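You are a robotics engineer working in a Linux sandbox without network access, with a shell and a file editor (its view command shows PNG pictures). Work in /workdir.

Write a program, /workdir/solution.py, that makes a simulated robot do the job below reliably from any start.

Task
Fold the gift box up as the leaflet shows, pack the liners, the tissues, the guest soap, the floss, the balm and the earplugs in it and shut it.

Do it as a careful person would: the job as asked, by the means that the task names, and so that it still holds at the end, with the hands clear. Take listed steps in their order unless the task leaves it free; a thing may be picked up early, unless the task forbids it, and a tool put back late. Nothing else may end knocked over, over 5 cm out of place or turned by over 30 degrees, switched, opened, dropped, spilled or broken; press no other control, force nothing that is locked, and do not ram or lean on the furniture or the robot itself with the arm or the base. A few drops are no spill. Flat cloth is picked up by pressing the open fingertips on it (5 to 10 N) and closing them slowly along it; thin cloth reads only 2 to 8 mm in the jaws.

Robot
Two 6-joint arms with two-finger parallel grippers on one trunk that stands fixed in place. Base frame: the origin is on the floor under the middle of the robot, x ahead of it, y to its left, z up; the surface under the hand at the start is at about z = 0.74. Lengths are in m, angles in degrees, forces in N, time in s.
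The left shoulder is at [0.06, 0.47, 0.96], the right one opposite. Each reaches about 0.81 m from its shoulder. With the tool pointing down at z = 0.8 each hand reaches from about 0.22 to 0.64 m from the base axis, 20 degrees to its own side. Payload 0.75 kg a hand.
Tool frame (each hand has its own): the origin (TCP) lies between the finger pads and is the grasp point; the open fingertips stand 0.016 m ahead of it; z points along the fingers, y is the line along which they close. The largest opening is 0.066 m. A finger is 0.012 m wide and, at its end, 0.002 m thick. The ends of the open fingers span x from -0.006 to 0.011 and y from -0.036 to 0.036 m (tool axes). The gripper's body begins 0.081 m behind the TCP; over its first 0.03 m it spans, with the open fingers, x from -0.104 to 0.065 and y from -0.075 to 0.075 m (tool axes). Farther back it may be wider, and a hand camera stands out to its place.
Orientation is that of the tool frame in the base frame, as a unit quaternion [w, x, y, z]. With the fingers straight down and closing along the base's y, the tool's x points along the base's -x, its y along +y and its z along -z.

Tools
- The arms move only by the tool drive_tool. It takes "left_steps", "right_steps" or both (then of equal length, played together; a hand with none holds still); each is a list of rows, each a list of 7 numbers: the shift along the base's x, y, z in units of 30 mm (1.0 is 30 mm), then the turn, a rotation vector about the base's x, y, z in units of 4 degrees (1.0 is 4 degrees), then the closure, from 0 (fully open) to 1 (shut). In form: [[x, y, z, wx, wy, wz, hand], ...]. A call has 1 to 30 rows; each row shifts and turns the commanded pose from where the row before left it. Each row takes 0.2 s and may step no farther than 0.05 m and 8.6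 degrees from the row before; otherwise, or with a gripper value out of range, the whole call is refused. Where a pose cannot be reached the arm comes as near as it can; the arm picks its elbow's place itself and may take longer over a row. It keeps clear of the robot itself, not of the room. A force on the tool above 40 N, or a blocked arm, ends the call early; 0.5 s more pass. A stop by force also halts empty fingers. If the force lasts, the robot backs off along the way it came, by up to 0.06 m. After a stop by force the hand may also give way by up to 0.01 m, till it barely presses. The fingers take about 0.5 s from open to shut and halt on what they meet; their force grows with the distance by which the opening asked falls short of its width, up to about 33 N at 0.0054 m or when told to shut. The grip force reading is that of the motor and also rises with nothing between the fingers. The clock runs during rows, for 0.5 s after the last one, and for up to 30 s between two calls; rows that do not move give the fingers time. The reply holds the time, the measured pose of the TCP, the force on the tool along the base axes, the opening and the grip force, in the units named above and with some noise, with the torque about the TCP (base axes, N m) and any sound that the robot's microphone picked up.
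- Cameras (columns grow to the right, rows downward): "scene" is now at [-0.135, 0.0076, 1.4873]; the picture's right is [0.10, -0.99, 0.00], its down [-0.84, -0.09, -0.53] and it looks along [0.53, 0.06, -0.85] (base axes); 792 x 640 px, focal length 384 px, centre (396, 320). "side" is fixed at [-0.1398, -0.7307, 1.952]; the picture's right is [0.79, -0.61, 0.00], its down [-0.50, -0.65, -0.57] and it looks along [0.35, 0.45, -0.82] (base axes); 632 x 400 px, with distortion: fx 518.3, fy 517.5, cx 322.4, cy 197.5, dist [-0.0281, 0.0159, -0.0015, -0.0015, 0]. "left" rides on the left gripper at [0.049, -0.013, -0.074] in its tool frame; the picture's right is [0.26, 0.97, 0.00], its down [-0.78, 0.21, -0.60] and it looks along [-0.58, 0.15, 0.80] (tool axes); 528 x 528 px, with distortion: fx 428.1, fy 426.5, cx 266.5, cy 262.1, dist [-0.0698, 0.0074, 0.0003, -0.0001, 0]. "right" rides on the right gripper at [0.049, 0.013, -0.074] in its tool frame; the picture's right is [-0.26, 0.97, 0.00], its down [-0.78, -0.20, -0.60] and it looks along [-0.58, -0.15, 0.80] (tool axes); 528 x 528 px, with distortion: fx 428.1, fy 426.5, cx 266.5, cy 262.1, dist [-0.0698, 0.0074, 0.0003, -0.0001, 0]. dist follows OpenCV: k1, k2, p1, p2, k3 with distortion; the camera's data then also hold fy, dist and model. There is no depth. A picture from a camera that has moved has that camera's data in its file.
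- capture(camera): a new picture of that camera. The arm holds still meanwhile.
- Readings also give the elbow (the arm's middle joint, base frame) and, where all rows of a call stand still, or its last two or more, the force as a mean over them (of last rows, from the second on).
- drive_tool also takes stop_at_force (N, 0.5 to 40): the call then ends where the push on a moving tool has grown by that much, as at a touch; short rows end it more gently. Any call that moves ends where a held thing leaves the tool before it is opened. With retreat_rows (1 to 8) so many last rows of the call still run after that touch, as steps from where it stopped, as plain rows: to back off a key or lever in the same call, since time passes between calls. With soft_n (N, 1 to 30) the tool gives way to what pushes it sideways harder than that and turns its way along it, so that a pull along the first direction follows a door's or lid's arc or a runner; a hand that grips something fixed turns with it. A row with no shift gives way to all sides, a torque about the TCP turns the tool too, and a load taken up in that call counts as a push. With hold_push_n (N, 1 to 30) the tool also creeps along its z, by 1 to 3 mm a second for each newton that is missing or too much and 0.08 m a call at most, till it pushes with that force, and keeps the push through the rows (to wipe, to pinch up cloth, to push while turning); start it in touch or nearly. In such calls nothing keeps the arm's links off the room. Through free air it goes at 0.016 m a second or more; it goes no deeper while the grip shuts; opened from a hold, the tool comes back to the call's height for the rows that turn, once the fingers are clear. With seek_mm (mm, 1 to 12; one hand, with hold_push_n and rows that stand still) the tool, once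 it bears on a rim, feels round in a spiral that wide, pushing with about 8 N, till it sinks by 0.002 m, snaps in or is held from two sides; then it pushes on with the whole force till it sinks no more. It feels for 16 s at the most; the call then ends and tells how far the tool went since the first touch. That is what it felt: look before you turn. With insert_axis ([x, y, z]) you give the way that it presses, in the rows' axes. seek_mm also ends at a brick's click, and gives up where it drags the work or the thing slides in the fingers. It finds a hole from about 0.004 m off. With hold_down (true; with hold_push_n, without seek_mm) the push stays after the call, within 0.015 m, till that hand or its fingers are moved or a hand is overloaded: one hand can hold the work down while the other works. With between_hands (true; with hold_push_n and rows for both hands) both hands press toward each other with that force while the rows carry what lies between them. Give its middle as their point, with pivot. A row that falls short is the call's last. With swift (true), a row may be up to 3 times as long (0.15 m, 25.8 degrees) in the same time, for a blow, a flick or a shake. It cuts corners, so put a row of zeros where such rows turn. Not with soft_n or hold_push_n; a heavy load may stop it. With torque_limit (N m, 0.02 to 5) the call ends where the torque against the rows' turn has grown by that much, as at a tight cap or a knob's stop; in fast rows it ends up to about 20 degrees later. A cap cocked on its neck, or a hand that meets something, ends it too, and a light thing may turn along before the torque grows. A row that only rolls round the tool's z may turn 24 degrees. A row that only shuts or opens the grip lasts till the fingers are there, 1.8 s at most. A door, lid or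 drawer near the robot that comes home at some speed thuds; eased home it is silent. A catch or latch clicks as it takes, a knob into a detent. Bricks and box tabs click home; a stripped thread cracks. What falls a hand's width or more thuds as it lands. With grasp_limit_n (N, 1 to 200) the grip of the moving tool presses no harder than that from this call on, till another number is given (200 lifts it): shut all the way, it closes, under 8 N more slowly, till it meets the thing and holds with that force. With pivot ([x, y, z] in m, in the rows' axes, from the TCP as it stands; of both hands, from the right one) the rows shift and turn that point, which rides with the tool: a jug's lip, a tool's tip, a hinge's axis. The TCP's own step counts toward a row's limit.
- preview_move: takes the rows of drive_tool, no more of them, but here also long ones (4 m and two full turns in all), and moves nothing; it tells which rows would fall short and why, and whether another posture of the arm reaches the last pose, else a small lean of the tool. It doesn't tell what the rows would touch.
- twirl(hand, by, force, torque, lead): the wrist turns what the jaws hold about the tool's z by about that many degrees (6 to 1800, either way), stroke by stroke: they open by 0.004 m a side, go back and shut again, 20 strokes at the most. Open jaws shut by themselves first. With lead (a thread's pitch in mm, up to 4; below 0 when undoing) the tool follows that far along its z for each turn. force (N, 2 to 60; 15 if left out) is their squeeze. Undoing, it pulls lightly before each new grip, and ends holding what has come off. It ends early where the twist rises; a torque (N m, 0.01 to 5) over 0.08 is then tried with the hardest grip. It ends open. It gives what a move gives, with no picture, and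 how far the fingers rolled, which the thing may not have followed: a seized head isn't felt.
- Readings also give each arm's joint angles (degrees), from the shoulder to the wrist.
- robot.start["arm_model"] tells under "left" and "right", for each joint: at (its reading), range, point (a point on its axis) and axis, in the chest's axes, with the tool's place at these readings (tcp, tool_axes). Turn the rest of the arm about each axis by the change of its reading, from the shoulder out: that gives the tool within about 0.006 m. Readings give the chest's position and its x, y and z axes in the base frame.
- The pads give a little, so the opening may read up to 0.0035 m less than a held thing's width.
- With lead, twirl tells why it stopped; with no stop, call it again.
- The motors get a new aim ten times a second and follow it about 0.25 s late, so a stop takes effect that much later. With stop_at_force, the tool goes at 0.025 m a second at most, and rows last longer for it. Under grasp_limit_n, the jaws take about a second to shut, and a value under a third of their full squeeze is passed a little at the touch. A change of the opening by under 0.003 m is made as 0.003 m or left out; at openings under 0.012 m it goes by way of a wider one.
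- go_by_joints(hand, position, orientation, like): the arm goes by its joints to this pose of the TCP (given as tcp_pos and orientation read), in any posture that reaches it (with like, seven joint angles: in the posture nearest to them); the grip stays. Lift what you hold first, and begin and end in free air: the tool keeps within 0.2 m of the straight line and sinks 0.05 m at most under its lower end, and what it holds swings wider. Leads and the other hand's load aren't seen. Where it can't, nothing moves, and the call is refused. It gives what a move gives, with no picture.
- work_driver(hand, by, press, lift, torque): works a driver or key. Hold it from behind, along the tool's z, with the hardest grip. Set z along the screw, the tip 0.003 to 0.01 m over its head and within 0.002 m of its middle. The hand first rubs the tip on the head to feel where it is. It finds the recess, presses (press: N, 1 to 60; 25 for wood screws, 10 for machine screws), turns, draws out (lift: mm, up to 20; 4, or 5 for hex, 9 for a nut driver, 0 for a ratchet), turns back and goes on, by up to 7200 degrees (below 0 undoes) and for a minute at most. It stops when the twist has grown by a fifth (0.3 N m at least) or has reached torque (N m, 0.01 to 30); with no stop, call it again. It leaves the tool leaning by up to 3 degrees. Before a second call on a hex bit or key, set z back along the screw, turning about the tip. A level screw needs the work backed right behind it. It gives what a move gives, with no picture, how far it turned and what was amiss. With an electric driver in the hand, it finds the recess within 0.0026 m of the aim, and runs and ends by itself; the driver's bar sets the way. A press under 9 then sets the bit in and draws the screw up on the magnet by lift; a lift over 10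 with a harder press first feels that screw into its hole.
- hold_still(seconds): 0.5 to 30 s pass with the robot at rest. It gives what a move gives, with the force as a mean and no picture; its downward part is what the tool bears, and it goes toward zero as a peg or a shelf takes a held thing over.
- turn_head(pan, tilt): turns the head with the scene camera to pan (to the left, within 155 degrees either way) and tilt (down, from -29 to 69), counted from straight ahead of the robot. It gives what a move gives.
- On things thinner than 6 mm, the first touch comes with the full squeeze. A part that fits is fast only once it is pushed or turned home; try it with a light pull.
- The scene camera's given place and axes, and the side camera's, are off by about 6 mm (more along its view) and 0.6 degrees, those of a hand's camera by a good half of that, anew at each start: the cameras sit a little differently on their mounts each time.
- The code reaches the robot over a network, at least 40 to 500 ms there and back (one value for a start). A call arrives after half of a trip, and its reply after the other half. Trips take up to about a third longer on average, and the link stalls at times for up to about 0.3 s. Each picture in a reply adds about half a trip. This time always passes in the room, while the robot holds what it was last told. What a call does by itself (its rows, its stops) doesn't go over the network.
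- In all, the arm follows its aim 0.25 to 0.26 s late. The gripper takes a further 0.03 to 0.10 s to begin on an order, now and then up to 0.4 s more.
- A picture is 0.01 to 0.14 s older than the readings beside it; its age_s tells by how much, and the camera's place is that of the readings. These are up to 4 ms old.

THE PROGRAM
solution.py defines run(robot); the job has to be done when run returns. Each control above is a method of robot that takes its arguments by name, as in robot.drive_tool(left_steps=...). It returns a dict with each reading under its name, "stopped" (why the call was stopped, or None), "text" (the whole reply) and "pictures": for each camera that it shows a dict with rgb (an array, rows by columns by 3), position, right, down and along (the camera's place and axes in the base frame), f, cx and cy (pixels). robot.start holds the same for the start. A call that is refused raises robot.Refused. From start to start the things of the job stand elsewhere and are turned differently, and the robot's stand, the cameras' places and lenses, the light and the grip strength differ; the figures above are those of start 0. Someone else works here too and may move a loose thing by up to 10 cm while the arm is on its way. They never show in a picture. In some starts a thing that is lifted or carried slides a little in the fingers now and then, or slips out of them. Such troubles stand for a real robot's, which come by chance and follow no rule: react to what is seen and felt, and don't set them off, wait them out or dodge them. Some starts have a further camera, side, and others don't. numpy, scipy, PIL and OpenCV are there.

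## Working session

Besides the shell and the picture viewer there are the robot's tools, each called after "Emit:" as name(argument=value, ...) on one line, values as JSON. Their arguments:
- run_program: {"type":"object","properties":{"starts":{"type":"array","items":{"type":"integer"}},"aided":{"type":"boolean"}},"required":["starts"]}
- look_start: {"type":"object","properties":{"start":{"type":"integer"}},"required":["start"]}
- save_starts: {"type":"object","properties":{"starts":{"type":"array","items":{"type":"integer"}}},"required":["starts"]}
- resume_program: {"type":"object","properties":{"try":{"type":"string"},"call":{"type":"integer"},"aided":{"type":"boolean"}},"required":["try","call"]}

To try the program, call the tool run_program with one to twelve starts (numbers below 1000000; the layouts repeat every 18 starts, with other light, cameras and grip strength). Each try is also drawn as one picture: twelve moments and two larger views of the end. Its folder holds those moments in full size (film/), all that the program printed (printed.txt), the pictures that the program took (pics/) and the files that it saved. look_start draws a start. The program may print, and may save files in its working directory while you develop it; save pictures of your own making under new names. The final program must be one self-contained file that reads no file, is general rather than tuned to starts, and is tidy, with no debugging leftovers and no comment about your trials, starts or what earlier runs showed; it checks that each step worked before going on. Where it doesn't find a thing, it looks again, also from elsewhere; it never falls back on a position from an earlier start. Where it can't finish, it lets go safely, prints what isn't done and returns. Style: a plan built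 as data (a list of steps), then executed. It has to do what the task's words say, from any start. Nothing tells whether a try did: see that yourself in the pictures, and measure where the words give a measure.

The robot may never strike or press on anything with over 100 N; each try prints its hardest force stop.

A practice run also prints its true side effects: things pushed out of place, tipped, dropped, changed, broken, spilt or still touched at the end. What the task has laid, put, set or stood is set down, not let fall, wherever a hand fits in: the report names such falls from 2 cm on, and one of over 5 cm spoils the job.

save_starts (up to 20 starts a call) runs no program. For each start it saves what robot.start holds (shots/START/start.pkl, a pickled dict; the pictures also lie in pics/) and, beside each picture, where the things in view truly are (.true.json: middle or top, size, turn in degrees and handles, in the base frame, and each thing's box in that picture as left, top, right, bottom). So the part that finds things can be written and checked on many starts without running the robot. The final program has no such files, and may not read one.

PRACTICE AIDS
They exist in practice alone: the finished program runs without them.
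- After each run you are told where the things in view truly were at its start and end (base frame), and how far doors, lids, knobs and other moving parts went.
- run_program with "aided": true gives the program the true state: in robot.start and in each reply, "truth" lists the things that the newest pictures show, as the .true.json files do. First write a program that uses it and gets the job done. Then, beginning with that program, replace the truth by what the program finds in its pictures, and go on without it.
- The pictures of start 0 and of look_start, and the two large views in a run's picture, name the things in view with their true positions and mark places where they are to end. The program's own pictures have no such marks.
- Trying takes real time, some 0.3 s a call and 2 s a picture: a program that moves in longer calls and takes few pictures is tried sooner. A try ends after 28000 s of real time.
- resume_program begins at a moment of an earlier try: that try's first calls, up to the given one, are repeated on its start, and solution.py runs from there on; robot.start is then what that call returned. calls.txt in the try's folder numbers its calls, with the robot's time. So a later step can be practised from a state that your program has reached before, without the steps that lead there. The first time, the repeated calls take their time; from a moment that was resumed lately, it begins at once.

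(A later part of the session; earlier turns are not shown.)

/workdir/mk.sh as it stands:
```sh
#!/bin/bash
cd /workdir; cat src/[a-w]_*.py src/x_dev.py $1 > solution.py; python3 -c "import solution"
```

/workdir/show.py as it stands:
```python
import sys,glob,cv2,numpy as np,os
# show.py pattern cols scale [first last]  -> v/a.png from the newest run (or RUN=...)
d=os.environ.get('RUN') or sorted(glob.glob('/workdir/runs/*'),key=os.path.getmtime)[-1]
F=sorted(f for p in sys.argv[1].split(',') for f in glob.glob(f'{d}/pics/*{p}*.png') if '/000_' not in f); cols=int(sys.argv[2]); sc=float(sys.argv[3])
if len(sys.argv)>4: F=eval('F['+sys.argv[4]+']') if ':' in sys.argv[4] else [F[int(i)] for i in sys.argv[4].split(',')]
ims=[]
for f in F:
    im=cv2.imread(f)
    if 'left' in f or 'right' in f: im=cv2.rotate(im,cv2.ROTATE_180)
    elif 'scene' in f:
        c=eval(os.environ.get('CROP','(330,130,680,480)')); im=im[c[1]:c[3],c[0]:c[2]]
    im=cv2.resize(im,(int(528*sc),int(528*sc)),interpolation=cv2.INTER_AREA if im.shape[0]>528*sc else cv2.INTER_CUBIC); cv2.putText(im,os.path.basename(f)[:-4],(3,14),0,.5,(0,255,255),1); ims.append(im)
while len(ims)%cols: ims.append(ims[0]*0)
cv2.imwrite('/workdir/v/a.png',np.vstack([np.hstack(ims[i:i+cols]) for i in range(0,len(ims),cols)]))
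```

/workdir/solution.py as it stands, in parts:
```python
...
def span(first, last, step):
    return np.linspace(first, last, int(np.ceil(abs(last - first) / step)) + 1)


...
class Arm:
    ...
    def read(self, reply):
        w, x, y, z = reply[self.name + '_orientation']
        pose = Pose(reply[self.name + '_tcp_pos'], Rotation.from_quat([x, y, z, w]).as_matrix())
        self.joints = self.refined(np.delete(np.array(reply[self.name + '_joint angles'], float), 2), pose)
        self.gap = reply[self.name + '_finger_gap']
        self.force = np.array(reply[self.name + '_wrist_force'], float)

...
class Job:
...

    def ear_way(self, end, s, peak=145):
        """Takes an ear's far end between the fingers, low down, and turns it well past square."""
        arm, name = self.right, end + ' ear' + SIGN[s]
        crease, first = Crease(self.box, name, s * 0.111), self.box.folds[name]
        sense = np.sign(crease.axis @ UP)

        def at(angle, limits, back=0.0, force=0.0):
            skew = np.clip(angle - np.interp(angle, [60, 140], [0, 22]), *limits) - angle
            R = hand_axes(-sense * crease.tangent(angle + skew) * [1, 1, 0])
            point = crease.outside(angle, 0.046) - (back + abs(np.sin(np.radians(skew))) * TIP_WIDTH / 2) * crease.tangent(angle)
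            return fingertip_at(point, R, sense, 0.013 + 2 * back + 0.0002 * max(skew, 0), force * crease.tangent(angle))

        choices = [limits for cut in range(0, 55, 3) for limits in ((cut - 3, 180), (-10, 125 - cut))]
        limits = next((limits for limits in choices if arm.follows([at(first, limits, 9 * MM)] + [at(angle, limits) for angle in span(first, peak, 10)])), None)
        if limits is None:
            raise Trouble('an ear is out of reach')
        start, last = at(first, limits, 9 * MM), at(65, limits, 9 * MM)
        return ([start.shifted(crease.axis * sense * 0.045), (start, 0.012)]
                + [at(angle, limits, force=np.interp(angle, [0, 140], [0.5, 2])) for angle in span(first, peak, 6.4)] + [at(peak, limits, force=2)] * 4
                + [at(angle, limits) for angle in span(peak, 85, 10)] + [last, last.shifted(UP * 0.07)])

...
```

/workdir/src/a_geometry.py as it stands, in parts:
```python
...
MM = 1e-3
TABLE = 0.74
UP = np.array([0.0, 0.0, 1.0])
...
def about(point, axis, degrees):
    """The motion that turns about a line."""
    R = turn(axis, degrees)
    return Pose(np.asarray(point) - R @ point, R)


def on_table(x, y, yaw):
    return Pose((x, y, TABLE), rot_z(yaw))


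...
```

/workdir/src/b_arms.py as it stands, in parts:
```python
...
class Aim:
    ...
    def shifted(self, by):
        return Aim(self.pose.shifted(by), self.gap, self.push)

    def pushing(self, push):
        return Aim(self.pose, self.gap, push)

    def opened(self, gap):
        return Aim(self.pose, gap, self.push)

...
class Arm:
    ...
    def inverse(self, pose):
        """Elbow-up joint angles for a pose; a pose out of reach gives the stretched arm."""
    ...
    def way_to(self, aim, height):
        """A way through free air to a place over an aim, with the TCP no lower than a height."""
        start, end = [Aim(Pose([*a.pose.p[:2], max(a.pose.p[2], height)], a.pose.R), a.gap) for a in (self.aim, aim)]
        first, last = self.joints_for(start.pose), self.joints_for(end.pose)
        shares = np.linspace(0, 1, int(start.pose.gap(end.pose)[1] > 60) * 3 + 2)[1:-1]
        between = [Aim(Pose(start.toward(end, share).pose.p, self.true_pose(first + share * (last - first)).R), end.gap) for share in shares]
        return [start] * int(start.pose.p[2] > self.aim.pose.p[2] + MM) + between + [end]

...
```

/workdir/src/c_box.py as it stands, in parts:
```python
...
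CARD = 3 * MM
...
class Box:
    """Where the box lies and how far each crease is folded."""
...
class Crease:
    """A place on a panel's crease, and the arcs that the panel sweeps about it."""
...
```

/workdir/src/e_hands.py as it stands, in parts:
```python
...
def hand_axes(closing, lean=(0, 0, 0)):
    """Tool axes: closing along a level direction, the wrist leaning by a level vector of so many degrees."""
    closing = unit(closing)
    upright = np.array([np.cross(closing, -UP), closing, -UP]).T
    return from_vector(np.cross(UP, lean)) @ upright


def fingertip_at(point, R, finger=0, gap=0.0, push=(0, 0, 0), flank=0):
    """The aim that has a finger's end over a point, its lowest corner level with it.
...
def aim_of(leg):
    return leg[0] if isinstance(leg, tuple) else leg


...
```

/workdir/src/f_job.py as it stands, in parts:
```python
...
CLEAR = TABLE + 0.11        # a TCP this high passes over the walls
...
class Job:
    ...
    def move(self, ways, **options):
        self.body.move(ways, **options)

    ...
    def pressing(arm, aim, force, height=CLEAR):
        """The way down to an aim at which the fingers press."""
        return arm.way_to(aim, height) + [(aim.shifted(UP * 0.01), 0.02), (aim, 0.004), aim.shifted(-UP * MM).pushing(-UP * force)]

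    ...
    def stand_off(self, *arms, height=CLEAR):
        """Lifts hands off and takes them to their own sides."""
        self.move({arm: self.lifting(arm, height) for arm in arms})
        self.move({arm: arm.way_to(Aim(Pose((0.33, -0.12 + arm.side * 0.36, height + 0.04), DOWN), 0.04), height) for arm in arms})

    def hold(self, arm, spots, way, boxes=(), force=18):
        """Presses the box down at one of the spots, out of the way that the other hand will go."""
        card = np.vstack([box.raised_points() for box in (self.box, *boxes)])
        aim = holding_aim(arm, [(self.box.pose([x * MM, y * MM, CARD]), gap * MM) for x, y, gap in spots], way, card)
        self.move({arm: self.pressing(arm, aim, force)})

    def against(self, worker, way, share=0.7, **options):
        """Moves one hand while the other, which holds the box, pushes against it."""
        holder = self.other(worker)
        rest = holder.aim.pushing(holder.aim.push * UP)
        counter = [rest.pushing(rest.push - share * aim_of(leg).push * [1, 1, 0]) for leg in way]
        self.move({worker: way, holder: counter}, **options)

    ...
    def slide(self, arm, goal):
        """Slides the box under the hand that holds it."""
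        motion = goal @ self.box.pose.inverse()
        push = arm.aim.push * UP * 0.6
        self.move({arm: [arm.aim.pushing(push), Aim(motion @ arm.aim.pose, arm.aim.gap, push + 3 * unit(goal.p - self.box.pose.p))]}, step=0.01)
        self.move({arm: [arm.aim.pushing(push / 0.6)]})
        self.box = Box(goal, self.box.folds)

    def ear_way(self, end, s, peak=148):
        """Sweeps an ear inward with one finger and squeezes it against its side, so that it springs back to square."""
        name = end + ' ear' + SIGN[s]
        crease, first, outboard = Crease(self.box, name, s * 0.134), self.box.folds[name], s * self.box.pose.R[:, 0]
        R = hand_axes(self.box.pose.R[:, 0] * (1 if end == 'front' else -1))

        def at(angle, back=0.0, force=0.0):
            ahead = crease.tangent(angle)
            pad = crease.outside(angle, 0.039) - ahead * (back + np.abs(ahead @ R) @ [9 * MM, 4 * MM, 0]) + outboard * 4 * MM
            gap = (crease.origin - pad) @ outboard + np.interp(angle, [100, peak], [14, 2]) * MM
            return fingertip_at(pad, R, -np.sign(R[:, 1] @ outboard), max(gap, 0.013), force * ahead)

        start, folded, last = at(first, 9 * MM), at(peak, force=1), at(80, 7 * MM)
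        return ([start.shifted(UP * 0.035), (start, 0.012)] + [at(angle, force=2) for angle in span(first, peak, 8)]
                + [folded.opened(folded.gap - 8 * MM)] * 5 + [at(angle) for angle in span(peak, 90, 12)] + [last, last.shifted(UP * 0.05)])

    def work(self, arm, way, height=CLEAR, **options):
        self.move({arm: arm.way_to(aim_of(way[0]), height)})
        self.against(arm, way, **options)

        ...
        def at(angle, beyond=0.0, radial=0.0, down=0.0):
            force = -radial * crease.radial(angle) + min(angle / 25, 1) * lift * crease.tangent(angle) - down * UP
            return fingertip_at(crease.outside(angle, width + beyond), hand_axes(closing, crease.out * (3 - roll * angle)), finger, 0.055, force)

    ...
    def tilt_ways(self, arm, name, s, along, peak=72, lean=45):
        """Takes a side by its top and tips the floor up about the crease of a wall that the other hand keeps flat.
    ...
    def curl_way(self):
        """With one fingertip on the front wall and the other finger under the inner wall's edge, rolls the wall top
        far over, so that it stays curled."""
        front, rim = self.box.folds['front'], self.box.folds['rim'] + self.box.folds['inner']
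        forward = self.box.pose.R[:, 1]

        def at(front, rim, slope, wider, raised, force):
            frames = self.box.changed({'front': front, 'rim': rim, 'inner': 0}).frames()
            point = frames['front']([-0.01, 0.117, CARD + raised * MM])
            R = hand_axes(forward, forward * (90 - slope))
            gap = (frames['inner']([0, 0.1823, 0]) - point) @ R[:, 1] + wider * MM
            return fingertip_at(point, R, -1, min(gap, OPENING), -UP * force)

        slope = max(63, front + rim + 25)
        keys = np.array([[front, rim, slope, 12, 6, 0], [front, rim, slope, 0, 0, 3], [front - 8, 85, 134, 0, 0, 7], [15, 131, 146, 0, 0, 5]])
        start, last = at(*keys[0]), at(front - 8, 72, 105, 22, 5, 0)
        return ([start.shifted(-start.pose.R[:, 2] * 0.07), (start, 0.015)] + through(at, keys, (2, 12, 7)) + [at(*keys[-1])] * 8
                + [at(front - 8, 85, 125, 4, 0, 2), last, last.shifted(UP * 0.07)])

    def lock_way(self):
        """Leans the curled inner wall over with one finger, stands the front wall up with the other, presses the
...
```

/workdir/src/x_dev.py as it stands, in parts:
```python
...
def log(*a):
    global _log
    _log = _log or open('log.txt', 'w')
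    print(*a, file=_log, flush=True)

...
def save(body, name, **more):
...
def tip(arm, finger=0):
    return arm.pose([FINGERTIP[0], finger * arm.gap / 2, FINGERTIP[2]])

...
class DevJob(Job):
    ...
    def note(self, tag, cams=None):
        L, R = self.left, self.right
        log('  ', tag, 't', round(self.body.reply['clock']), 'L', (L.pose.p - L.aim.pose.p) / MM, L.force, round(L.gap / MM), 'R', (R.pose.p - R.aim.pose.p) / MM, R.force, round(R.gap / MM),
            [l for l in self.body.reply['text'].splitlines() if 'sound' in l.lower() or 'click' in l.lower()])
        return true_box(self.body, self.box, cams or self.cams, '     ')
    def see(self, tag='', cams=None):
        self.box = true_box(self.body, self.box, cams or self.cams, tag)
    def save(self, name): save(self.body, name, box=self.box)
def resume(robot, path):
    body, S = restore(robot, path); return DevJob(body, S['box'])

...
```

```bash
cd /workdir; for r in 041 050 051 057; do echo "== $r"; ls runs/${r}_start16 | tr '\n' ' '; echo; cat runs/${r}_start16/log.txt | cut -c1-260 | head -24; done; ls runs/041_start16/*.py 2>/dev/null
```

```text
== 041
calls.txt curl.pkl ears.pkl film film.png log.txt pics printed.txt solution.py tilt.pkl 
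ear call 229 box [ 358.8 -218. ] 0.6 tilt 0 {'back ear+': 77.0, 'front ear-': -11.6, 'side+': 78.8, 'side-': 85.9, 'front ear+': -10.3}
   err [-1.  -0.6 -0.4] [0.1 1.6 0.7]
ear call 236 box [ 356.9 -213.1] 0.7 tilt 0 {'back ear-': 67.2, 'front ear+': -10.3, 'side+': 78.8, 'side-': 82.1, 'front ear-': -11.5}
   err [-2.4  1.7 -0.8] [1.9 0.9 0.5]
ear call 243 box [ 355.8 -212. ] 0.9 tilt 0 {'front ear-': -11.5, 'front ear+': 82.1, 'side+': 80.6, 'side-': 82.1, 'back ear+': 76.8}
   err [-1.6  0.1  0.2] [-0.2 -0.  -1. ]
   CLOSE hands/deck [44  6] at [12  1] of 41
ear call 251 box [ 355.1 -208.9] 1.0 tilt 0 {'front ear-': 75.4, 'front ear+': 81.9, 'side-': 82.2, 'side+': 80.6, 'back ear-': 67.1}
   err [-2.1  1.6  0.2] [1.5 1.  0.1]
all call 255 box [ 352.  -204.7] 1.2 tilt 0 {'back ear-': 67.1, 'back ear+': 76.8}
saved ears at call 255
tilt call 266 box [ 356.9 -204.7] 2.2 tilt 0 {'side+': 88.2, 'back ear+': 76.7, 'front ear+': 82.2, 'front': 30.2, 'rim': 0.6}
saved tilt at call 266
curl call 271 box [ 357.  -207.7] 3.1 tilt 0 {'inner': 59.5, 'rim': 3.3, 'front': 24.8, 'front ear-': 75.3, 'front ear+': 81.8, 'side-': 83.8, 'side+': 87.8}
saved curl at call 271
== 050
calls.txt curl.pkl film film.png log.txt pics printed.txt solution.py 
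begin call 268 box [ 357.  -204.3] 1.8 tilt 0 {'side+': 86.7, 'back ear+': 76.7, 'front ear+': 81.3, 'front': 22.9, 'rim': 0.6}
   UNREACHABLE right [3]
   UNREACHABLE right [0]
   in t 814 L [-3.2  3.5 -0. ] [ 4.9 -2.6 -3.5] 40 R [2.7 0.5 2. ] [10.4 19.5 -4.6] 44 []
      call 271 box [ 357.1 -204.4] 1.9 tilt 0 {'rim': 0.6, 'front': 22.9, 'front ear-': 74.8, 'front ear+': 81.3, 'side+': 86.7, 'side-': 82.3}
   45 t 816 L [-3.3  3.6  0.2] [ 3.  -2.9 -2.9] 40 R [ 2.4 -1.5  3.5] [5.4 7.6 1.2] 45 []
      call 273 box [ 357.  -204.3] 1.9 tilt 0 {'rim': 17.9, 'inner': 13.3, 'front': 28.0, 'front ear-': 74.8, 'front ear+': 81.3, 'side-': 82.3, 'side+': 86.7}
   85 t 818 L [-3.3  3.7  0.3] [ 4.2 -2.7 -3.5] 40 R [2.7 0.6 1.1] [3.6 4.7 7.7] 40 []
      call 275 box [ 358. -203.] 2.8 tilt 0 {'inner': 12.8, 'rim': 67.5, 'front': 19.2, 'front ear-': 74.8, 'front ear+': 81.3, 'side+': 86.7, 'side-': 82.3}
   131 t 822 L [-3.3  3.8  0.4] [ 4.5 -2.8 -2.3] 40 R [1.1 0.9 1. ] [1.8 3.3 7.5] 8 []
      call 277 box [ 356.1 -210.7] 2.4 tilt 0 {'inner': 8.7, 'rim': 112.2, 'front': 16.5, 'front ear-': 78.4, 'front ear+': 81.1, 'side-': 83.5, 'side+': 86.7}
curl call 280 box [ 355.1 -218.8] 1.9 tilt 0 {'inner': 1.3, 'rim': 59.6, 'front': 14.4, 'front ear-': 75.2, 'front ear+': 81.0, 'side+': 86.7, 'side-': 83.6}
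saved curl at call 280
== 051
C.pkl calls.txt film film.png log.txt over.pkl pics pinched.pkl printed.txt solution.py 
C call 286 box [ 338.2 -136.1] 2.7 tilt 0 {'back ear+': 76.1, 'back ear-': 66.5, 'side-': 83.6, 'side+': 86.6, 'front ear+': 81.0, 'front': 17.9, 'front ear-': 74.7}
C call 289 box [ 341.  -134.7] 2.9 tilt 0 {'back ear+': 75.9, 'back ear-': 66.5, 'side+': 87.6, 'side-': 83.6, 'front ear+': 81.0, 'front': 17.9}
saved C at call 289
   48 t 853 L [-2.9  2.1 -1.7] [-5.  10.1  5.2] 57 R [ 4.4 -0.3  0.2] [-4.9 -3.7 18.2] 40 []
      call 292 box [ 341.  -134.7] 2.9 tilt 0 {'rim': 95.0, 'inner': 4.7, 'front': 45.3, 'back ear+': 75.9, 'front ear+': 82.4, 'front ear-': 77.5, 'back ear-': 66.5, 'side+': 85.5}
      tipA [-2.9 75.7 66.4] head pan, tilt: [7.7, 62.0]
   84 t 856 L [-3.7  1.4  0.9] [-5.9 15.   7.1] 58 R [ 4.7 -0.3  0.1] [-4.7 -6.5 21. ] 40 []
      call 294 box [ 340.9 -134.6] 3.0 tilt 0 {'rim': 56.9, 'inner': 1.4, 'front': 87.8, 'back ear+': 75.9, 'front ear+': 92.7, 'front ear-': 98.2, 'back ear-': 66.5, 'side+': 83.6}
      tipA [-3.6 43.5 79.6] head pan, tilt: [7.7, 62.0]
   180 t 859 L [-2.2  2.9 -4.2] [-6.9 14.6  6.5] 52 R [ 4.7 -0.2  0.2] [-8.  -4.9 18. ] 40 []
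      call 296 box [ 341.1 -134.6] 2.8 tilt 0 {'rim': 81.2, 'inner': 12.3, 'front': 90.8, 'back ear+': 75.7, 'front ear+': 98.0, 'front ear-': 100.7, 'back ear-': 66.5}
      tipA [-2.2 32.3 50.1] head pan, tilt: [7.7, 62.0]
   208 t 861 L [-1.7  1.6  0.4] [-4.8 10.3  8.3] 47 R [ 4.8 -0.4  0.1] [-8.8 -4.9 19.5] 40 []
      call 298 box [ 341.3 -134.6] 3.1 tilt 0 {'inner': 32.9, 'rim': 80.4, 'front': 90.6, 'back ear+': 75.4, 'front ear+': 95.9, 'front ear-': 93.3, 'back ear-': 66.5, 'side+': 88.8}
      tipA [-1.7 34.  37.1] head pan, tilt: [7.7, 62.0]
saved over at call 298
   STOP stopped in row 6 (left hand): the held thing left the tool; the commanded pose is now the measured one
   240 t 865 L [1.1 0.  3.1] [-4.2  8.6 -5.6] 30 R [ 4.5 -1.6  2.2] [10.8  2.3  0.9] 40 []
      call 301 box [ 342.7 -137.4] 2.0 tilt 3 {'inner': 54.4, 'front': 88.5, 'rim': 95.2, 'back': 2.8, 'front ear-': 89.5, 'front ear+': 89.7, 'back ear+': 75.1, 'back ear-': 66.5, 'side+': 89.8}
      tipA [ 1.2 47.9 23. ] head pan, tilt: [7.7, 62.0]
   pinch t 868 L [-1.  -5.6  9. ] [-5.6 12.6  4.2] 22 R [ 1.1 -0.7  2.2] [6.4 3.3 0.3] 40 []
      call 303 box [ 340.2 -136.6] 2.1 tilt 3 {'inner': 64.1, 'front': 88.8, 'rim': 95.8, 'back': 2.6, 'front ear-': 89.5, 'front ear+': 89.5, 'back ear+': 75.8, 'back ear-': 66.5}
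      tipA [-1.1 56.5 21.3] head pan, tilt: [7.7, 62.0]
   wait t 872 L [-1.1 -5.4  8.8] [-4.9  9.6  4.5] 21 R [ 0.7 -0.9  2.3] [5.3 1.8 0.5] 40 []
== 057
calls.txt film film.png locked.pkl log.txt pics printed.txt solution.py wr.pkl 
begin call 299 box [ 341.2 -134.6] 3.2 tilt 0 {'front': 89.9, 'inner': 108.7, 'rim': 71.4, 'back ear+': 75.3, 'back ear-': 66.5, 'side+': 89.1, 'side-': 89.3}
   N18 t 870 L [-2.8  1.  -0. ] [ 2.5 -9.6  8.9] 8 R [ 4.8 -0.3  0.4] [-4.8 -4.5 19.7] 40 []
      call 301 box [ 341.2 -134.6] 3.2 tilt 0 {'front': 89.9, 'inner': 107.7, 'rim': 72.5, 'back ear+': 75.3, 'back ear-': 66.5, 'side+': 89.1, 'side-': 89.3}
      tip [-2.4 75.7  8.2] 17.4 0.0085
   N12 t 872 L [-2.8  1.  -0.2] [ 3.2 -9.7  9.1] 9 R [ 4.8 -0.3  0.4] [-3.4 -4.2 21. ] 40 []
      call 303 box [ 341.2 -134.6] 3.2 tilt 0 {'front': 89.8, 'inner': 105.7, 'rim': 74.5, 'back ear+': 75.3, 'back ear-': 66.5, 'side+': 89.1, 'side-': 89.3}
      tip [-2.4 75.7  8. ] 13.5 0.0086
   N8 t 874 L [-2.9  1.2 -0.3] [-4.6 13.1  5.3] 9 R [ 4.8 -0.2  0.4] [-4.3 -4.1 20.7] 40 []
      call 305 box [ 341.5 -134.3] 3.2 tilt 0 {'front': 89.8, 'inner': 104.7, 'rim': 75.6, 'back ear+': 75.3, 'back ear-': 66.5, 'side+': 89.1, 'side-': 89.3}
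      tip [-2.5 75.9  7.9] 7.7 0.0089
   N6 t 876 L [-2.7  1.1 -0.3] [-4.3 11.7  5.1] 9 R [ 4.8 -0.2  0.5] [-4.2 -3.6 20.4] 40 []
      call 307 box [ 341.7 -134.4] 3.1 tilt 0 {'front': 89.7, 'inner': 104.2, 'rim': 76.1, 'back ear+': 75.3, 'back ear-': 66.5, 'side+': 89.1, 'side-': 89.3}
      tip [-2.3 75.8  7.9] 7.6 0.0089
   #308 drive_tool: heard: click, click
   N4 t 878 L [-2.6  1.2 -1.4] [ 3.1 -8.3  5. ] 9 R [ 4.8 -0.2  0.4] [-3.4 -3.4 21.3] 40 ['heard: click, click']
      call 309 box [ 341.7 -134.4] 3.1 tilt 0 {'front': 89.6, 'inner': 99.4, 'rim': 81.0, 'back ear+': 75.3, 'back ear-': 66.5, 'side+': 89.1, 'side-': 89.3}
      tip [-2.3 75.8  6.8] 4.0 0.0092
   N2 t 880 L [-2.6  1.2 -1.7] [ 2.6 -6.6  6.3] 9 R [ 4.9 -0.1  0.5] [-3.4 -3.6 20.2] 40 []
      call 311 box [ 341.7 -134.4] 3.1 tilt 0 {'front': 89.6, 'inner': 99.4, 'rim': 81.0, 'back ear+': 75.3, 'back ear-': 66.5, 'side+': 89.1, 'side-': 89.3}
      tip [-2.3 75.8  6.5] 4.4 0.0091
   up t 883 L [-2.2  2.3  1.4] [-0.5  0.  -4.8] 30 R [ 4.9 -0.1  0.5] [-3.3 -3.8 19.2] 40 []
      call 313 box [ 341.7 -134.4] 3.1 tilt 0 {'rim': 80.9, 'inner': 98.2, 'front': 89.5, 'back ear+': 75.3, 'back ear-': 66.5, 'side+': 89.1, 'side-': 89.3}
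      tip [-1.9 76.8 79.6] 0.0 0.0302
off call 316 box [ 338.9 -136.8] 3.2 tilt 0 {'back ear-': 66.5, 'back ear+': 75.2}
runs/041_start16/solution.py
```

```bash
cd /workdir; for r in 040 041 050 051 057 059; do echo "== $r"; sed -n '/^def run/,$p' runs/${r}_start16/solution.py; done
```

```text
== 040
def run(robot):
    j=resume(robot,'038_start16/sides'); L,R=j.left,j.right
    j.cams=('scene',); j.box=j.box.changed({'side-':60,'front ear+':-10})
    j.hold(R,[(0,-20,60)],[L.aim]); j.slide(R,on_table(.385,-.222,0)); j.stand_off(R); j.see('B')
    j.hold(L,[(40,102,60),(55,158,60)],j.side_way(-1)); j.work(R,j.side_way(-1)); j.see('side'); j.stand_off(L,R)
    j.hold(R,[(0,-20,60)],[L.aim]); j.slide(R,on_table(.36,-.22,0)); j.stand_off(R); j.see('E'); j.save('sides')
    for s in (1,-1):
        j.hold(L,[(-s*20,55,60),(-s*30,102,60)],j.ear_way('back',s)); j.work(R,j.ear_way('back',s)); j.see('ear'); j.stand_off(L,R)
    for s in (1,-1):
        j.hold(L,[(-s*55,158,60),(-s*72,165,35)],j.ear_way('front',s)); j.work(R,j.ear_way('front',s)); j.see('ear'); j.stand_off(L,R)
    j.see('all'); j.save('ears')
    a,b=j.tilt_ways(R,'front',1,-.01); cr=Crease(j.box,'front')
    boxes=[Box(about(cr.origin,cr.axis,-t)@j.box.pose,{**j.box.folds,'front':t}) for t in (25,50,72)]
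    j.hold(L,[(0,106,24)],a,boxes); j.work(R,a); j.stand_off(L); j.move({R:b}); j.see('tilt',('scene','right'))
    w=j.curl_way(); j.move({R:R.way_to(aim_of(w[0]),TABLE+.11)}); j.move({R:w}); j.see('curl',('scene','right')); j.save('curl')
== 041
def run(robot):
    j=resume(robot,'040_start16/sides'); L,R=j.left,j.right
    j.cams=('scene',)
    for s in (1,-1):
        j.hold(L,[(-s*20,55,60),(-s*30,102,60)],j.ear_way('back',s)); j.work(R,j.ear_way('back',s)); j.see('ear'); j.stand_off(L,R); errs(j)
    for s in (1,-1):
        j.hold(L,[(-s*55,158,60),(-s*72,165,35)],j.ear_way('front',s)); j.work(R,j.ear_way('front',s)); j.see('ear'); j.stand_off(L,R); errs(j)
    j.see('all'); j.save('ears')
    a,b=j.tilt_ways(R,'front',1,-.01); cr=Crease(j.box,'front')
    boxes=[Box(about(cr.origin,cr.axis,-t)@j.box.pose,{**j.box.folds,'front':t}) for t in (25,50,72)]
    j.hold(L,[(0,106,24)],a,boxes); j.work(R,a); j.stand_off(L); j.move({R:b}); j.see('tilt',('scene','right')); j.save('tilt')
    w=j.curl_way(); j.move({R:R.way_to(aim_of(w[0]),TABLE+.11)}); j.move({R:w}); j.see('curl',('scene','right')); j.save('curl')
== 050
def run(robot):
    j=resume(robot,'041_start16/tilt'); L,R=j.left,j.right
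    j.cams=('scene',); j.see('begin',('scene','right'))
    w=j.curl_way(); j.move({R:R.way_to(aim_of(w[0]),TABLE+.11)}); j.move({R:w[:4]}); j.note('in')
    j.move({R:w[4:10]}); j.note('45'); j.move({R:w[10:16]}); j.note('85'); j.move({R:w[16:-3]}); j.note('131');  j.move({R:w[-3:]})
    j.see('curl',('scene','right')); j.save('curl')
== 051
def run(robot):
    j=resume(robot,'050_start16/curl'); L,R=j.left,j.right
    j.cams=('scene',); j.stand_off(R,height=TABLE+.14)
    j.hold(R,[(0,-45,50),(0,-55,35)],[L.aim]); j.slide(R,on_table(.335,-.13,0)); j.see('C')
    j.move({R:j.lifting(R,TABLE+.03)}); j.move({R:j.pressing(R,fingertip_at(j.box.pose([0,-.045,CARD]),hand_axes(j.box.pose.R[:,0],-j.box.pose.R[:,1]*28),gap=.04),18,TABLE+.03)})
    j.see('C'); j.save('C')
    w=j.lock_way()
    j.move({L:L.way_to(aim_of(w[0]),TABLE+.1)})
    def n(t):
        j.note(t); log('      tipA',j.box.pose.inverse()(tip(L,-1))/MM, j.body.reply['text'].splitlines()[-1])
    j.against(L,w[:8]); n('48')
    j.against(L,w[8:20]); n('84')
    j.against(L,w[20:26]); n('180')
    j.against(L,w[26:32]); n('208'); j.save('over')
    j.against(L,w[32:38]); n('240')
    j.against(L,w[38:]); n('pinch')
    j.move({L:[L.aim]*15}); n('wait')
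    j.save('pinched')
== 057
def run(robot):
    j=resume(robot,'052_start16/pinched'); L,R=j.left,j.right
    j.cams=('scene',); j.see('begin')
    def n(t):
        j.note(t); log('      tip',j.box.pose.inverse()(tip(L))/MM, j.body.reply['left_grasp_force'], L.gap)
    a=L.aim.pushing(-UP*4)
    for N in (18,12,8,6,4,2):
        j.move({L:[a]*6},grasp_limit_n=N); n('N%d'%N)
    j.move({L:[a.pushing((0,0,0))]*2+[a.opened(.03).pushing((0,0,0))]*5+[a.opened(.03).pushing((0,0,0)).shifted(UP*.07)]},grasp_limit_n=200); n('up')
    j.stand_off(L,R); j.see('off'); j.save('locked')
== 059
def run(robot):
    j=resume(robot,'057_start16/locked'); L,R=j.left,j.right
    j.cams=('scene',); j.see('begin')
    j.hold(R,[(0,-20,60)],[L.aim]); j.slide(R,on_table(.385,-.135,0)); j.stand_off(R); j.see('slid')
    t,f=j.pry_ways('back',.2358,0,88,5,1.5,0.)
    j.hold(L,[(0,0,50),(0,20,50)],t+f,[j.box.changed({'back':90})]); j.see('held'); j.save('D')
    t,f=j.pry_ways('back',.2358,0,88,5,1.5,0.)
    j.work(R,t); j.note('touch')
    out=Crease(j.box,'back').out; miss=out*(out@(R.pose.p-R.aim.pose.p)); log('miss',miss/MM)
    f=[a.shifted(miss) for a in f]
    for i in range(0,55,9):
        j.against(R,f[i:i+9]); j.note('f%d'%i)
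    j.move({R:[R.aim.pushing((0,0,0)).shifted([0,-.03,.03])]}); j.note('off')
    j.move({R:[R.aim.shifted([0,-.1,0.03])]}); j.see('off'); j.save('lid')
```

```bash
cd /workdir; cat >> src/f_job.py <<'E'

    # ---- steps

    def bring(self, x, y, spots=((0, -20, 60),)):
        self.hold(self.right, spots, [self.left.aim])
        self.slide(self.right, on_table(x, y, 0))
        self.stand_off(self.right, height=TABLE + 0.14)
        self.see()

    def fold_ear(self, end, s):
        spots = [(0, 55, 60), (-s * 30, 102, 60)] if end == 'back' else [(-s * 55, 158, 60), (-s * 72, 165, 35)]
        way = self.ear_way(end, s)
        self.hold(self.left, spots, way)
        self.work(self.right, way, grasp_limit_n=12)
        self.see()
        self.stand_off(self.left, self.right)

    def raise_front(self):
        up, down = self.tilt_ways(self.right, 'front', 1, -0.01)
        crease = Crease(self.box, 'front')
        boxes = [Box(about(crease.origin, crease.axis, -angle) @ self.box.pose, {**self.box.folds, 'front': angle}) for angle in (25, 50, 72)]
        self.hold(self.left, [(0, 106, 24)], up, boxes)
        self.work(self.right, up, grasp_limit_n=200)
        self.stand_off(self.left)
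        self.move({self.right: down})
        self.see()

    def curl_top(self):
        way = self.curl_way()
        self.move({self.right: self.right.way_to(aim_of(way[0]), CLEAR)})
        self.move({self.right: way})
        self.see()
        self.stand_off(self.right, height=TABLE + 0.14)

    def lock_front(self):
        left, right, pose = self.left, self.right, self.box.pose
        self.move({right: self.pressing(right, fingertip_at(pose([0, -0.045, CARD]), hand_axes(pose.R[:, 0], -pose.R[:, 1] * 28), gap=0.04), 18)})
        way = self.lock_way()
        self.move({left: left.way_to(aim_of(way[0]), CLEAR)})
        self.against(left, way[:8])
        self.against(left, way[8:-1])
        seat = left.aim.pushing(-UP * 4)
        for force in (18, 12, 8, 6, 4, 3, 2):
            self.move({left: [seat] * 6}, grasp_limit_n=force)
            if 'click' in self.body.reply['text']:
                break
        loose = seat.pushing((0, 0, 0))
        self.move({left: [loose] * 2 + [loose.opened(0.03)] * 5 + [loose.opened(0.03).shifted(UP * 0.07)]}, grasp_limit_n=200)
        self.stand_off(left, right)
        self.see()
E
cat > exp.py <<'E'
def run(robot):
    j=resume(robot,'040_start16/sides'); L,R=j.left,j.right
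    j.cams=('scene',); j.see('begin')
    for end in ('back','front'):
        for s in (1,-1): j.fold_ear(end,s)
    j.see('all'); j.save('ears')
E
./mk.sh exp.py
```

```text
(no output)
```

Emit:
resume_program(try="040_start16", call=224, aided=true)

```text
start 16: the program ran to its end; ended at 745 s after 30 calls; force stops 0; side effects: none; picture: runs/062_start16/film.png
truly, at the start (base frame, m): gift box middle [0.339, -0.138, 0.741], turned -178.0 degrees; liners middle [0.446, 0.136, 0.757], turned -178.0 degrees; gift box inside top [0.339, -0.139, 0.743], turned -178.0 degrees; tissues middle [0.365, 0.212, 0.757], turned -174.0 degrees; guest soap middle [0.444, 0.214, 0.754], turned 178.0 degrees; floss middle [0.29, 0.132, 0.752], turned 87.0 degrees; balm middle [0.368, 0.134, 0.753], turned 102.0 degrees; earplugs middle [0.288, 0.21, 0.756], turned -176.0 degrees; gift box front wall middle [0.336, -0.036, 0.741], turned to -0.0 degrees (shut 90.0, open 0.0); gift box wall top middle [0.336, -0.008, 0.741], turned to -0.0 degrees (shut 90.0, open 0.0); gift box inner wall middle [0.335, 0.02, 0.741], turned to -0.0 degrees (shut 90.0, open 0.0); gift box left front ear middle [0.463, -0.032, 0.741], turned to -0.0 degrees (shut 90.0, open 0.0); goods tray middle [0.367, 0.173, 0.746], turned 92.0 degrees; gift box right front ear middle [0.21, -0.039, 0.741], turned to -0.0 degrees (shut 90.0, open 0.0); gift box left side middle [0.466, -0.134, 0.741], turned to 0.0 degrees (shut 90.0, open 0.0); gift box right side middle [0.213, -0.141, 0.741], turned to 0.0 degrees (shut 90.0, open 0.0)
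truly, at the end (base frame, m): gift box middle [0.362, -0.206, 0.742], turned -177.0 degrees; liners middle [0.446, 0.136, 0.757], turned -178.0 degrees; gift box inside top [0.362, -0.208, 0.743], turned -177.0 degrees; tissues middle [0.365, 0.212, 0.757], turned -174.0 degrees; guest soap middle [0.444, 0.214, 0.754], turned 178.0 degrees; floss middle [0.29, 0.132, 0.752], turned 87.0 degrees; balm middle [0.368, 0.134, 0.753], turned 102.0 degrees; earplugs middle [0.288, 0.21, 0.756], turned -176.0 degrees; gift box lid flap middle [0.379, -0.496, 0.742], turned to 0.3 degrees (shut 90.0, open 0.0); goods tray middle [0.367, 0.173, 0.746], turned 92.0 degrees; gift box lid middle [0.374, -0.404, 0.741], turned to -0.0 degrees (shut 90.0, open 0.0); gift box right lid wing middle [0.258, -0.414, 0.742], turned to 0.2 degrees (shut 90.0, open 0.0); gift box right back ear middle [0.264, -0.314, 0.766], turned to -1.8 degrees (shut 90.0, open 0.0); gift box left lid wing middle [0.49, -0.4, 0.742], turned to 0.2 degrees (shut 90.0, open 0.0); gift box back wall middle [0.368, -0.308, 0.741], turned to 0.0 degrees (shut 90.0, open 0.0); gift box left back ear middle [0.47, -0.301, 0.766], turned to 0.4 degrees (shut 90.0, open 0.0)
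truly, parts that move: gift box front wall turns from 90 (shut) to 0 (open) degrees: -0 at the start, -1.3 to 1 on the way, -0.1 at the end; gift box wall top turns from 90 (shut) to 0 (open) degrees: -0 at the start, -0.4 to 0.5 on the way, 0 at the end; gift box inner wall turns from 90 (shut) to 0 (open) degrees: -0 at the start, -0 to 0.7 on the way, 0 at the end; gift box left front ear turns from 90 (shut) to 0 (open) degrees: -0 at the start, -22.9 to 1.9 on the way, 1.9 at the end; gift box right front ear turns from 90 (shut) to 0 (open) degrees: -0 at the start, -21.1 to 1.8 on the way, 1.8 at the end; gift box left side turns from 90 (shut) to 0 (open) degrees: 0 at the start, 0 to 147.1 on the way, 87.5 at the end; gift box right side turns from 90 (shut) to 0 (open) degrees: 0 at the start, 0 to 146.8 on the way, 86.2 at the end; gift box back wall turns from 90 (shut) to 0 (open) degrees: -0 at the start, -0 to 0.2 on the way, 0 at the end
```

```bash
cd /workdir; ./lg
```

```text
begin call 225 box [ 358.  -216.7] 0.6 tilt 0 {'back ear-': -11.7, 'back ear+': -10.5}
 call 230 box [ 359.1 -216.3] 0.9 tilt 0 {'front': 1.0, 'back ear+': 1.3, 'front ear+': -10.3, 'front ear-': -11.6, 'side+': 87.6, 'side-': 85.9}
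   CLOSE hands/deck [39  7] at [18  1] of 36
 call 237 box [ 365.2 -208.3] 1.9 tilt 0 {'front': 1.0, 'side+': 87.4, 'front ear+': -10.3, 'side-': 86.2, 'front ear-': -11.5}
 call 244 box [ 356.1 -209.9] 0.5 tilt 0 {'front ear+': 1.9, 'front ear-': -11.5, 'side+': 87.6, 'side-': 86.1}
   CLOSE hands/deck [43  4] at [6 1] of 36
 call 251 box [ 364.4 -211. ] 3.7 tilt 0 {'inner': 0.7, 'front ear+': 1.9, 'front ear-': 1.8, 'front': -1.3, 'side-': 86.3, 'side+': 87.5, 'back ear-': -1.8}
all call 254 box [ 362.1 -205.8] 3.4 tilt 0 {'back ear-': -1.8}
saved ears at call 254
```

```bash
cd /workdir; tail -32 runs/062_start16/calls.txt | cut -c1-200 | head -9; CROP='(400,150,640,390)' python3 show.py scene 3 0.6
```

```text
223 639.5 s drive_tool
224 639.6 s capture
225 639.9 s capture
226 646.4 s drive_tool
227 650.2 s drive_tool
228 657.4 s drive_tool
229 659.8 s drive_tool
230 660.0 s capture
231 662.3 s drive_tool
```

View /workdir/v/a.png

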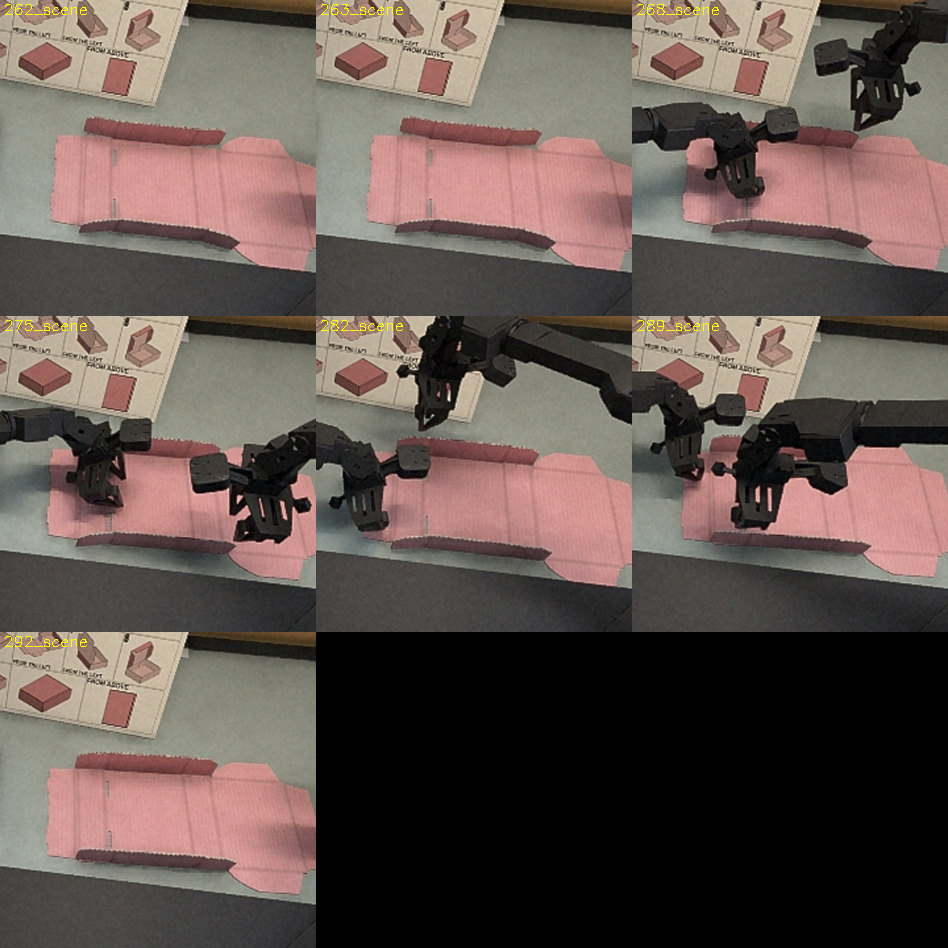

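```bash
cd /workdir; cat > exp.py <<'E'
def run(robot):
    j=resume(robot,'040_start16/sides'); L,R=j.left,j.right
    j.cams=('scene',); j.see('begin')
    w=j.ear_way('back',1); j.hold(L,[(0,55,60)],w)
    j.move({R:R.way_to(aim_of(w[0]),CLEAR)})
    for a,b in ((0,2),(2,6),(6,10),(10,16),(16,23),(23,28)):
        j.against(R,w[a:b],grasp_limit_n=12); j.note('%d'%b,('scene','right')); log('   tips',[j.box.pose.inverse()(tip(R,f))/MM for f in (-1,1)], R.aim.gap)
E
./mk.sh exp.py
```

```text
(no output)
```

Emit:
resume_program(try="040_start16", call=224, aided=true)

```text
start 16: the program ran to its end; ended at 663 s after 21 calls; force stops 0; side effects: care box is still touched; care box left side is still touched; picture: runs/063_start16/film.png
truly, at the start (base frame, m): gift box middle [0.339, -0.138, 0.741], turned -178.0 degrees; liners middle [0.446, 0.136, 0.757], turned -178.0 degrees; gift box inside top [0.339, -0.139, 0.743], turned -178.0 degrees; tissues middle [0.365, 0.212, 0.757], turned -174.0 degrees; guest soap middle [0.444, 0.214, 0.754], turned 178.0 degrees; floss middle [0.29, 0.132, 0.752], turned 87.0 degrees; balm middle [0.368, 0.134, 0.753], turned 102.0 degrees; earplugs middle [0.288, 0.21, 0.756], turned -176.0 degrees; gift box front wall middle [0.336, -0.036, 0.741], turned to -0.0 degrees (shut 90.0, open 0.0); gift box wall top middle [0.336, -0.008, 0.741], turned to -0.0 degrees (shut 90.0, open 0.0); gift box inner wall middle [0.335, 0.02, 0.741], turned to -0.0 degrees (shut 90.0, open 0.0); gift box left front ear middle [0.463, -0.032, 0.741], turned to -0.0 degrees (shut 90.0, open 0.0); goods tray middle [0.367, 0.173, 0.746], turned 92.0 degrees; gift box right front ear middle [0.21, -0.039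, 0.741], turned to -0.0 degrees (shut 90.0, open 0.0); gift box left side middle [0.466, -0.134, 0.741], turned to 0.0 degrees (shut 90.0, open 0.0); gift box right side middle [0.213, -0.141, 0.741], turned to 0.0 degrees (shut 90.0, open 0.0)
truly, at the end (base frame, m): gift box middle [0.37, -0.211, 0.741], turned -172.0 degrees; gift box inside top [0.37, -0.213, 0.743], turned -172.0 degrees; tissues middle [0.365, 0.212, 0.757], turned -174.0 degrees; guest soap middle [0.444, 0.214, 0.754], turned 178.0 degrees; floss middle [0.29, 0.132, 0.752], turned 87.0 degrees; balm middle [0.368, 0.134, 0.753], turned 102.0 degrees; earplugs middle [0.288, 0.21, 0.756], turned -176.0 degrees; gift box left back ear middle [0.47, -0.299, 0.761], turned to 0.1 degrees (shut 90.0, open 0.0); gift box front wall middle [0.355, -0.111, 0.742], turned to 0.7 degrees (shut 90.0, open 0.0); gift box wall top middle [0.351, -0.083, 0.742], turned to 0.4 degrees (shut 90.0, open 0.0); gift box left side middle [0.455, -0.199, 0.761], turned to 127.9 degrees (shut 90.0, open 0.0); gift box back wall middle [0.385, -0.312, 0.741], turned to 0.0 degrees (shut 90.0, open 0.0); gift box left front ear middle [0.444, -0.097, 0.764], turned to -10.3 degrees (shut 90.0, open 0.0); gift box inner wall middle [0.347, -0.055, 0.743], turned to 0.0 degrees (shut 90.0, open 0.0); gift box right side middle [0.268, -0.227, 0.767], turned to 85.8 degrees (shut 90.0, open 0.0); gift box right front ear middle [0.247, -0.127, 0.766], turned to -11.6 degrees (shut 90.0, open 0.0)
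truly, parts that move: gift box front wall turns from 90 (shut) to 0 (open) degrees: -0 at the start, -0 to 1 on the way, 0.7 at the end; gift box wall top turns from 90 (shut) to 0 (open) degrees: -0 at the start, -0 to 0.5 on the way, 0.4 at the end; gift box inner wall turns from 90 (shut) to 0 (open) degrees: -0 at the start, -0 to -0 on the way, 0 at the end; gift box left front ear turns from 90 (shut) to 0 (open) degrees: -0 at the start, -10.3 to -0 on the way, -10.3 at the end; gift box right front ear turns from 90 (shut) to 0 (open) degrees: -0 at the start, -11.6 to -0 on the way, -11.6 at the end; gift box left side turns from 90 (shut) to 0 (open) degrees: 0 at the start, 0 to 130.8 on the way, 127.9 at the end; gift box right side turns from 90 (shut) to 0 (open) degrees: 0 at the start, 0 to 85.9 on the way, 85.8 at the end; gift box lid flap turns from 90 (shut) to 0 (open) degrees: 0.2 at the start, 0.2 to 0.2 on the way, 0.2 at the end
```

```bash
cd /workdir; ./lg; python3 show.py right 3 0.6
```

```text
begin call 225 box [ 358.  -216.7] 0.6 tilt 0 {'back ear-': -11.7, 'back ear+': -10.5}
   2 t 652 L [-3.1 -2.  -0.3] [ 2.4 -4.7 20.4] 60 R [1.5 1.2 2.3] [2.8 0.7 3.4] 13 []
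      call 230 box [ 358.6 -217.9] 0.6 tilt 0 {'back ear+': -10.4, 'side+': 86.9, 'front ear+': -10.3, 'front ear-': -11.6, 'side-': 85.9}
   tips [array([ 144.6, -107.7,   35. ]), array([ 131.6, -107.8,   35. ])] 0.013
   6 t 653 L [-3.  -1.9 -0.3] [-11.1  15.4  20.2] 60 R [1.5 1.1 1.6] [12.8  3.5 -4. ] 13 []
      call 233 box [ 358.7 -217.9] 0.6 tilt 0 {'front ear+': -10.3, 'side+': 91.9, 'front ear-': -11.6, 'side-': 85.9}
   tips [array([ 119.9, -112.1,   35.7]), array([ 107. , -112.2,   35.7])] 0.013
   10 t 655 L [-2.9 -2.  -0.3] [ 0.9 -0.6 19.8] 60 R [ 2.7 -0.3  2.1] [13.4  0.9 -4.8] 30 []
      call 236 box [ 358.7 -217.9] 0.6 tilt 0 {'back ear+': 13.4, 'front ear+': -10.3, 'side+': 101.6, 'front ear-': -11.6, 'side-': 85.9}
   tips [array([ 119.8, -109. ,   37.1]), array([  90.2, -109.1,   37.1])] 0.029977589704018537
   16 t 658 L [-3.2 -2.1 -0.2] [-1.3  4.8 17.7] 60 R [2.3 1.7 2.5] [-7.8 -4.9  2.8] 48 []
      call 239 box [ 358.6 -218. ] 0.5 tilt 0 {'front': 1.0, 'side+': 130.8, 'front ear+': -10.3, 'front ear-': -11.6, 'side-': 85.9}
   tips [array([118.7, -80.6,  38.5]), array([ 71. , -81. ,  38.4])] 0.04937804289240054
   23 t 660 L [ 0.9 -0.1 -0.1] [-3.7 10.8 21.4] 60 R [  8.2 -16.4   1.8] [ -9.1 -18.1   6.9] 29 []
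      call 242 box [ 368.3 -212.7] 7.1 tilt 0 {'front': 0.7, 'side+': 128.4, 'front ear+': -10.3, 'side-': 85.9, 'front ear-': -11.6}
   tips [array([114.4, -62.5,  37.4]), array([ 85.3, -62.6,  37.3])] 0.026816749924481763
   28 t 662 L [ 1.2  0.4 -0.3] [-0.6  6.1 20.9] 60 R [  7.1 -13.3   1.8] [ -4.8 -15.    7. ] 19 []
      call 245 box [ 370.  -211.4] 8.5 tilt 0 {'front': 0.7, 'side+': 127.9, 'front ear+': -10.3, 'side-': 85.8, 'front ear-': -11.6}
   tips [array([108.4, -59.4,  37.3]), array([ 89.2, -59.3,  37.3])] 0.018816749924481763
```

View /workdir/v/a.png

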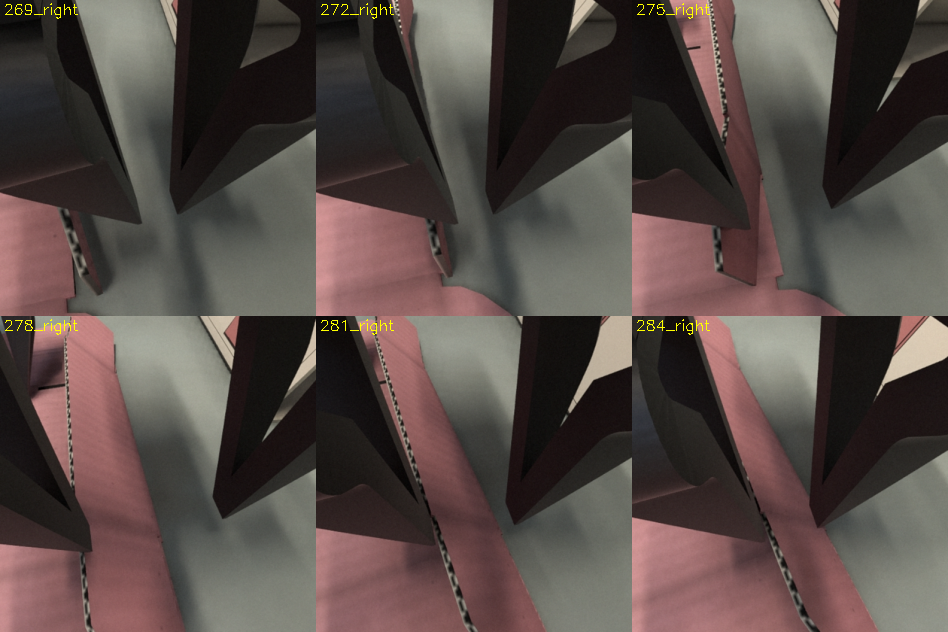

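```bash
cd /workdir; python3 - <<'E'
s=open('src/f_job.py').read()
o=open('runs/060_start16/solution.py').read() if __import__('os').path.exists('runs/060_start16/solution.py') else None
old=o[o.index("    def ear_way"):o.index("    def work(")]
old=old.replace("peak=145","peak=135").replace("for angle in span(first, peak, 6.4)] + [at(peak, limits, force=2)] * 4","for angle in span(first, peak, 8)] + [at(peak, limits, force=2)]").replace("span(peak, 85, 10)","span(peak, 85, 14)").replace("last.shifted(UP * 0.07)","last.shifted(UP * 0.055)")
s=s.replace("    def ear_way(self, end, s, peak=148):", old+"    def squeeze_way(self, end, s, first=50, peak=148):")
s=s.replace("crease, first, outboard = Crease(self.box, name, s * 0.134), self.box.folds[name], s * self.box.pose.R[:, 0]","crease, outboard = Crease(self.box, name, s * 0.133), s * self.box.pose.R[:, 0]")
s=s.replace("start, folded, last = at(first, 9 * MM), at(peak, force=1), at(80, 7 * MM)","start, folded, last = at(first, 5 * MM), at(peak, force=1), at(80, 7 * MM)")
s=s.replace('"""Sweeps an ear inward with one finger and squeezes it against its side','"""Sweeps a folded ear on with one finger and squeezes it against its side')
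s=s.replace("""        way = self.ear_way(end, s)
        self.hold(self.left, spots, way)
        self.work(self.right, way, grasp_limit_n=12)
""","""        fold, squeeze = self.ear_way(end, s), self.squeeze_way(end, s)
        self.hold(self.left, spots, fold + squeeze)
        self.work(self.right, fold)
        self.see()
        self.work(self.right, self.squeeze_way(end, s), TABLE + 0.08, grasp_limit_n=12)
""")
open('src/f_job.py','w').write(s)
E
cat > exp.py <<'E'
def run(robot):
    j=resume(robot,'040_start16/sides'); L,R=j.left,j.right
    j.cams=('scene',); j.see('begin')
    for end in ('back','front'):
        for s in (1,-1): j.fold_ear(end,s)
    j.see('all'); j.save('ears')
E
./mk.sh exp.py
```

```text
(no output)
```

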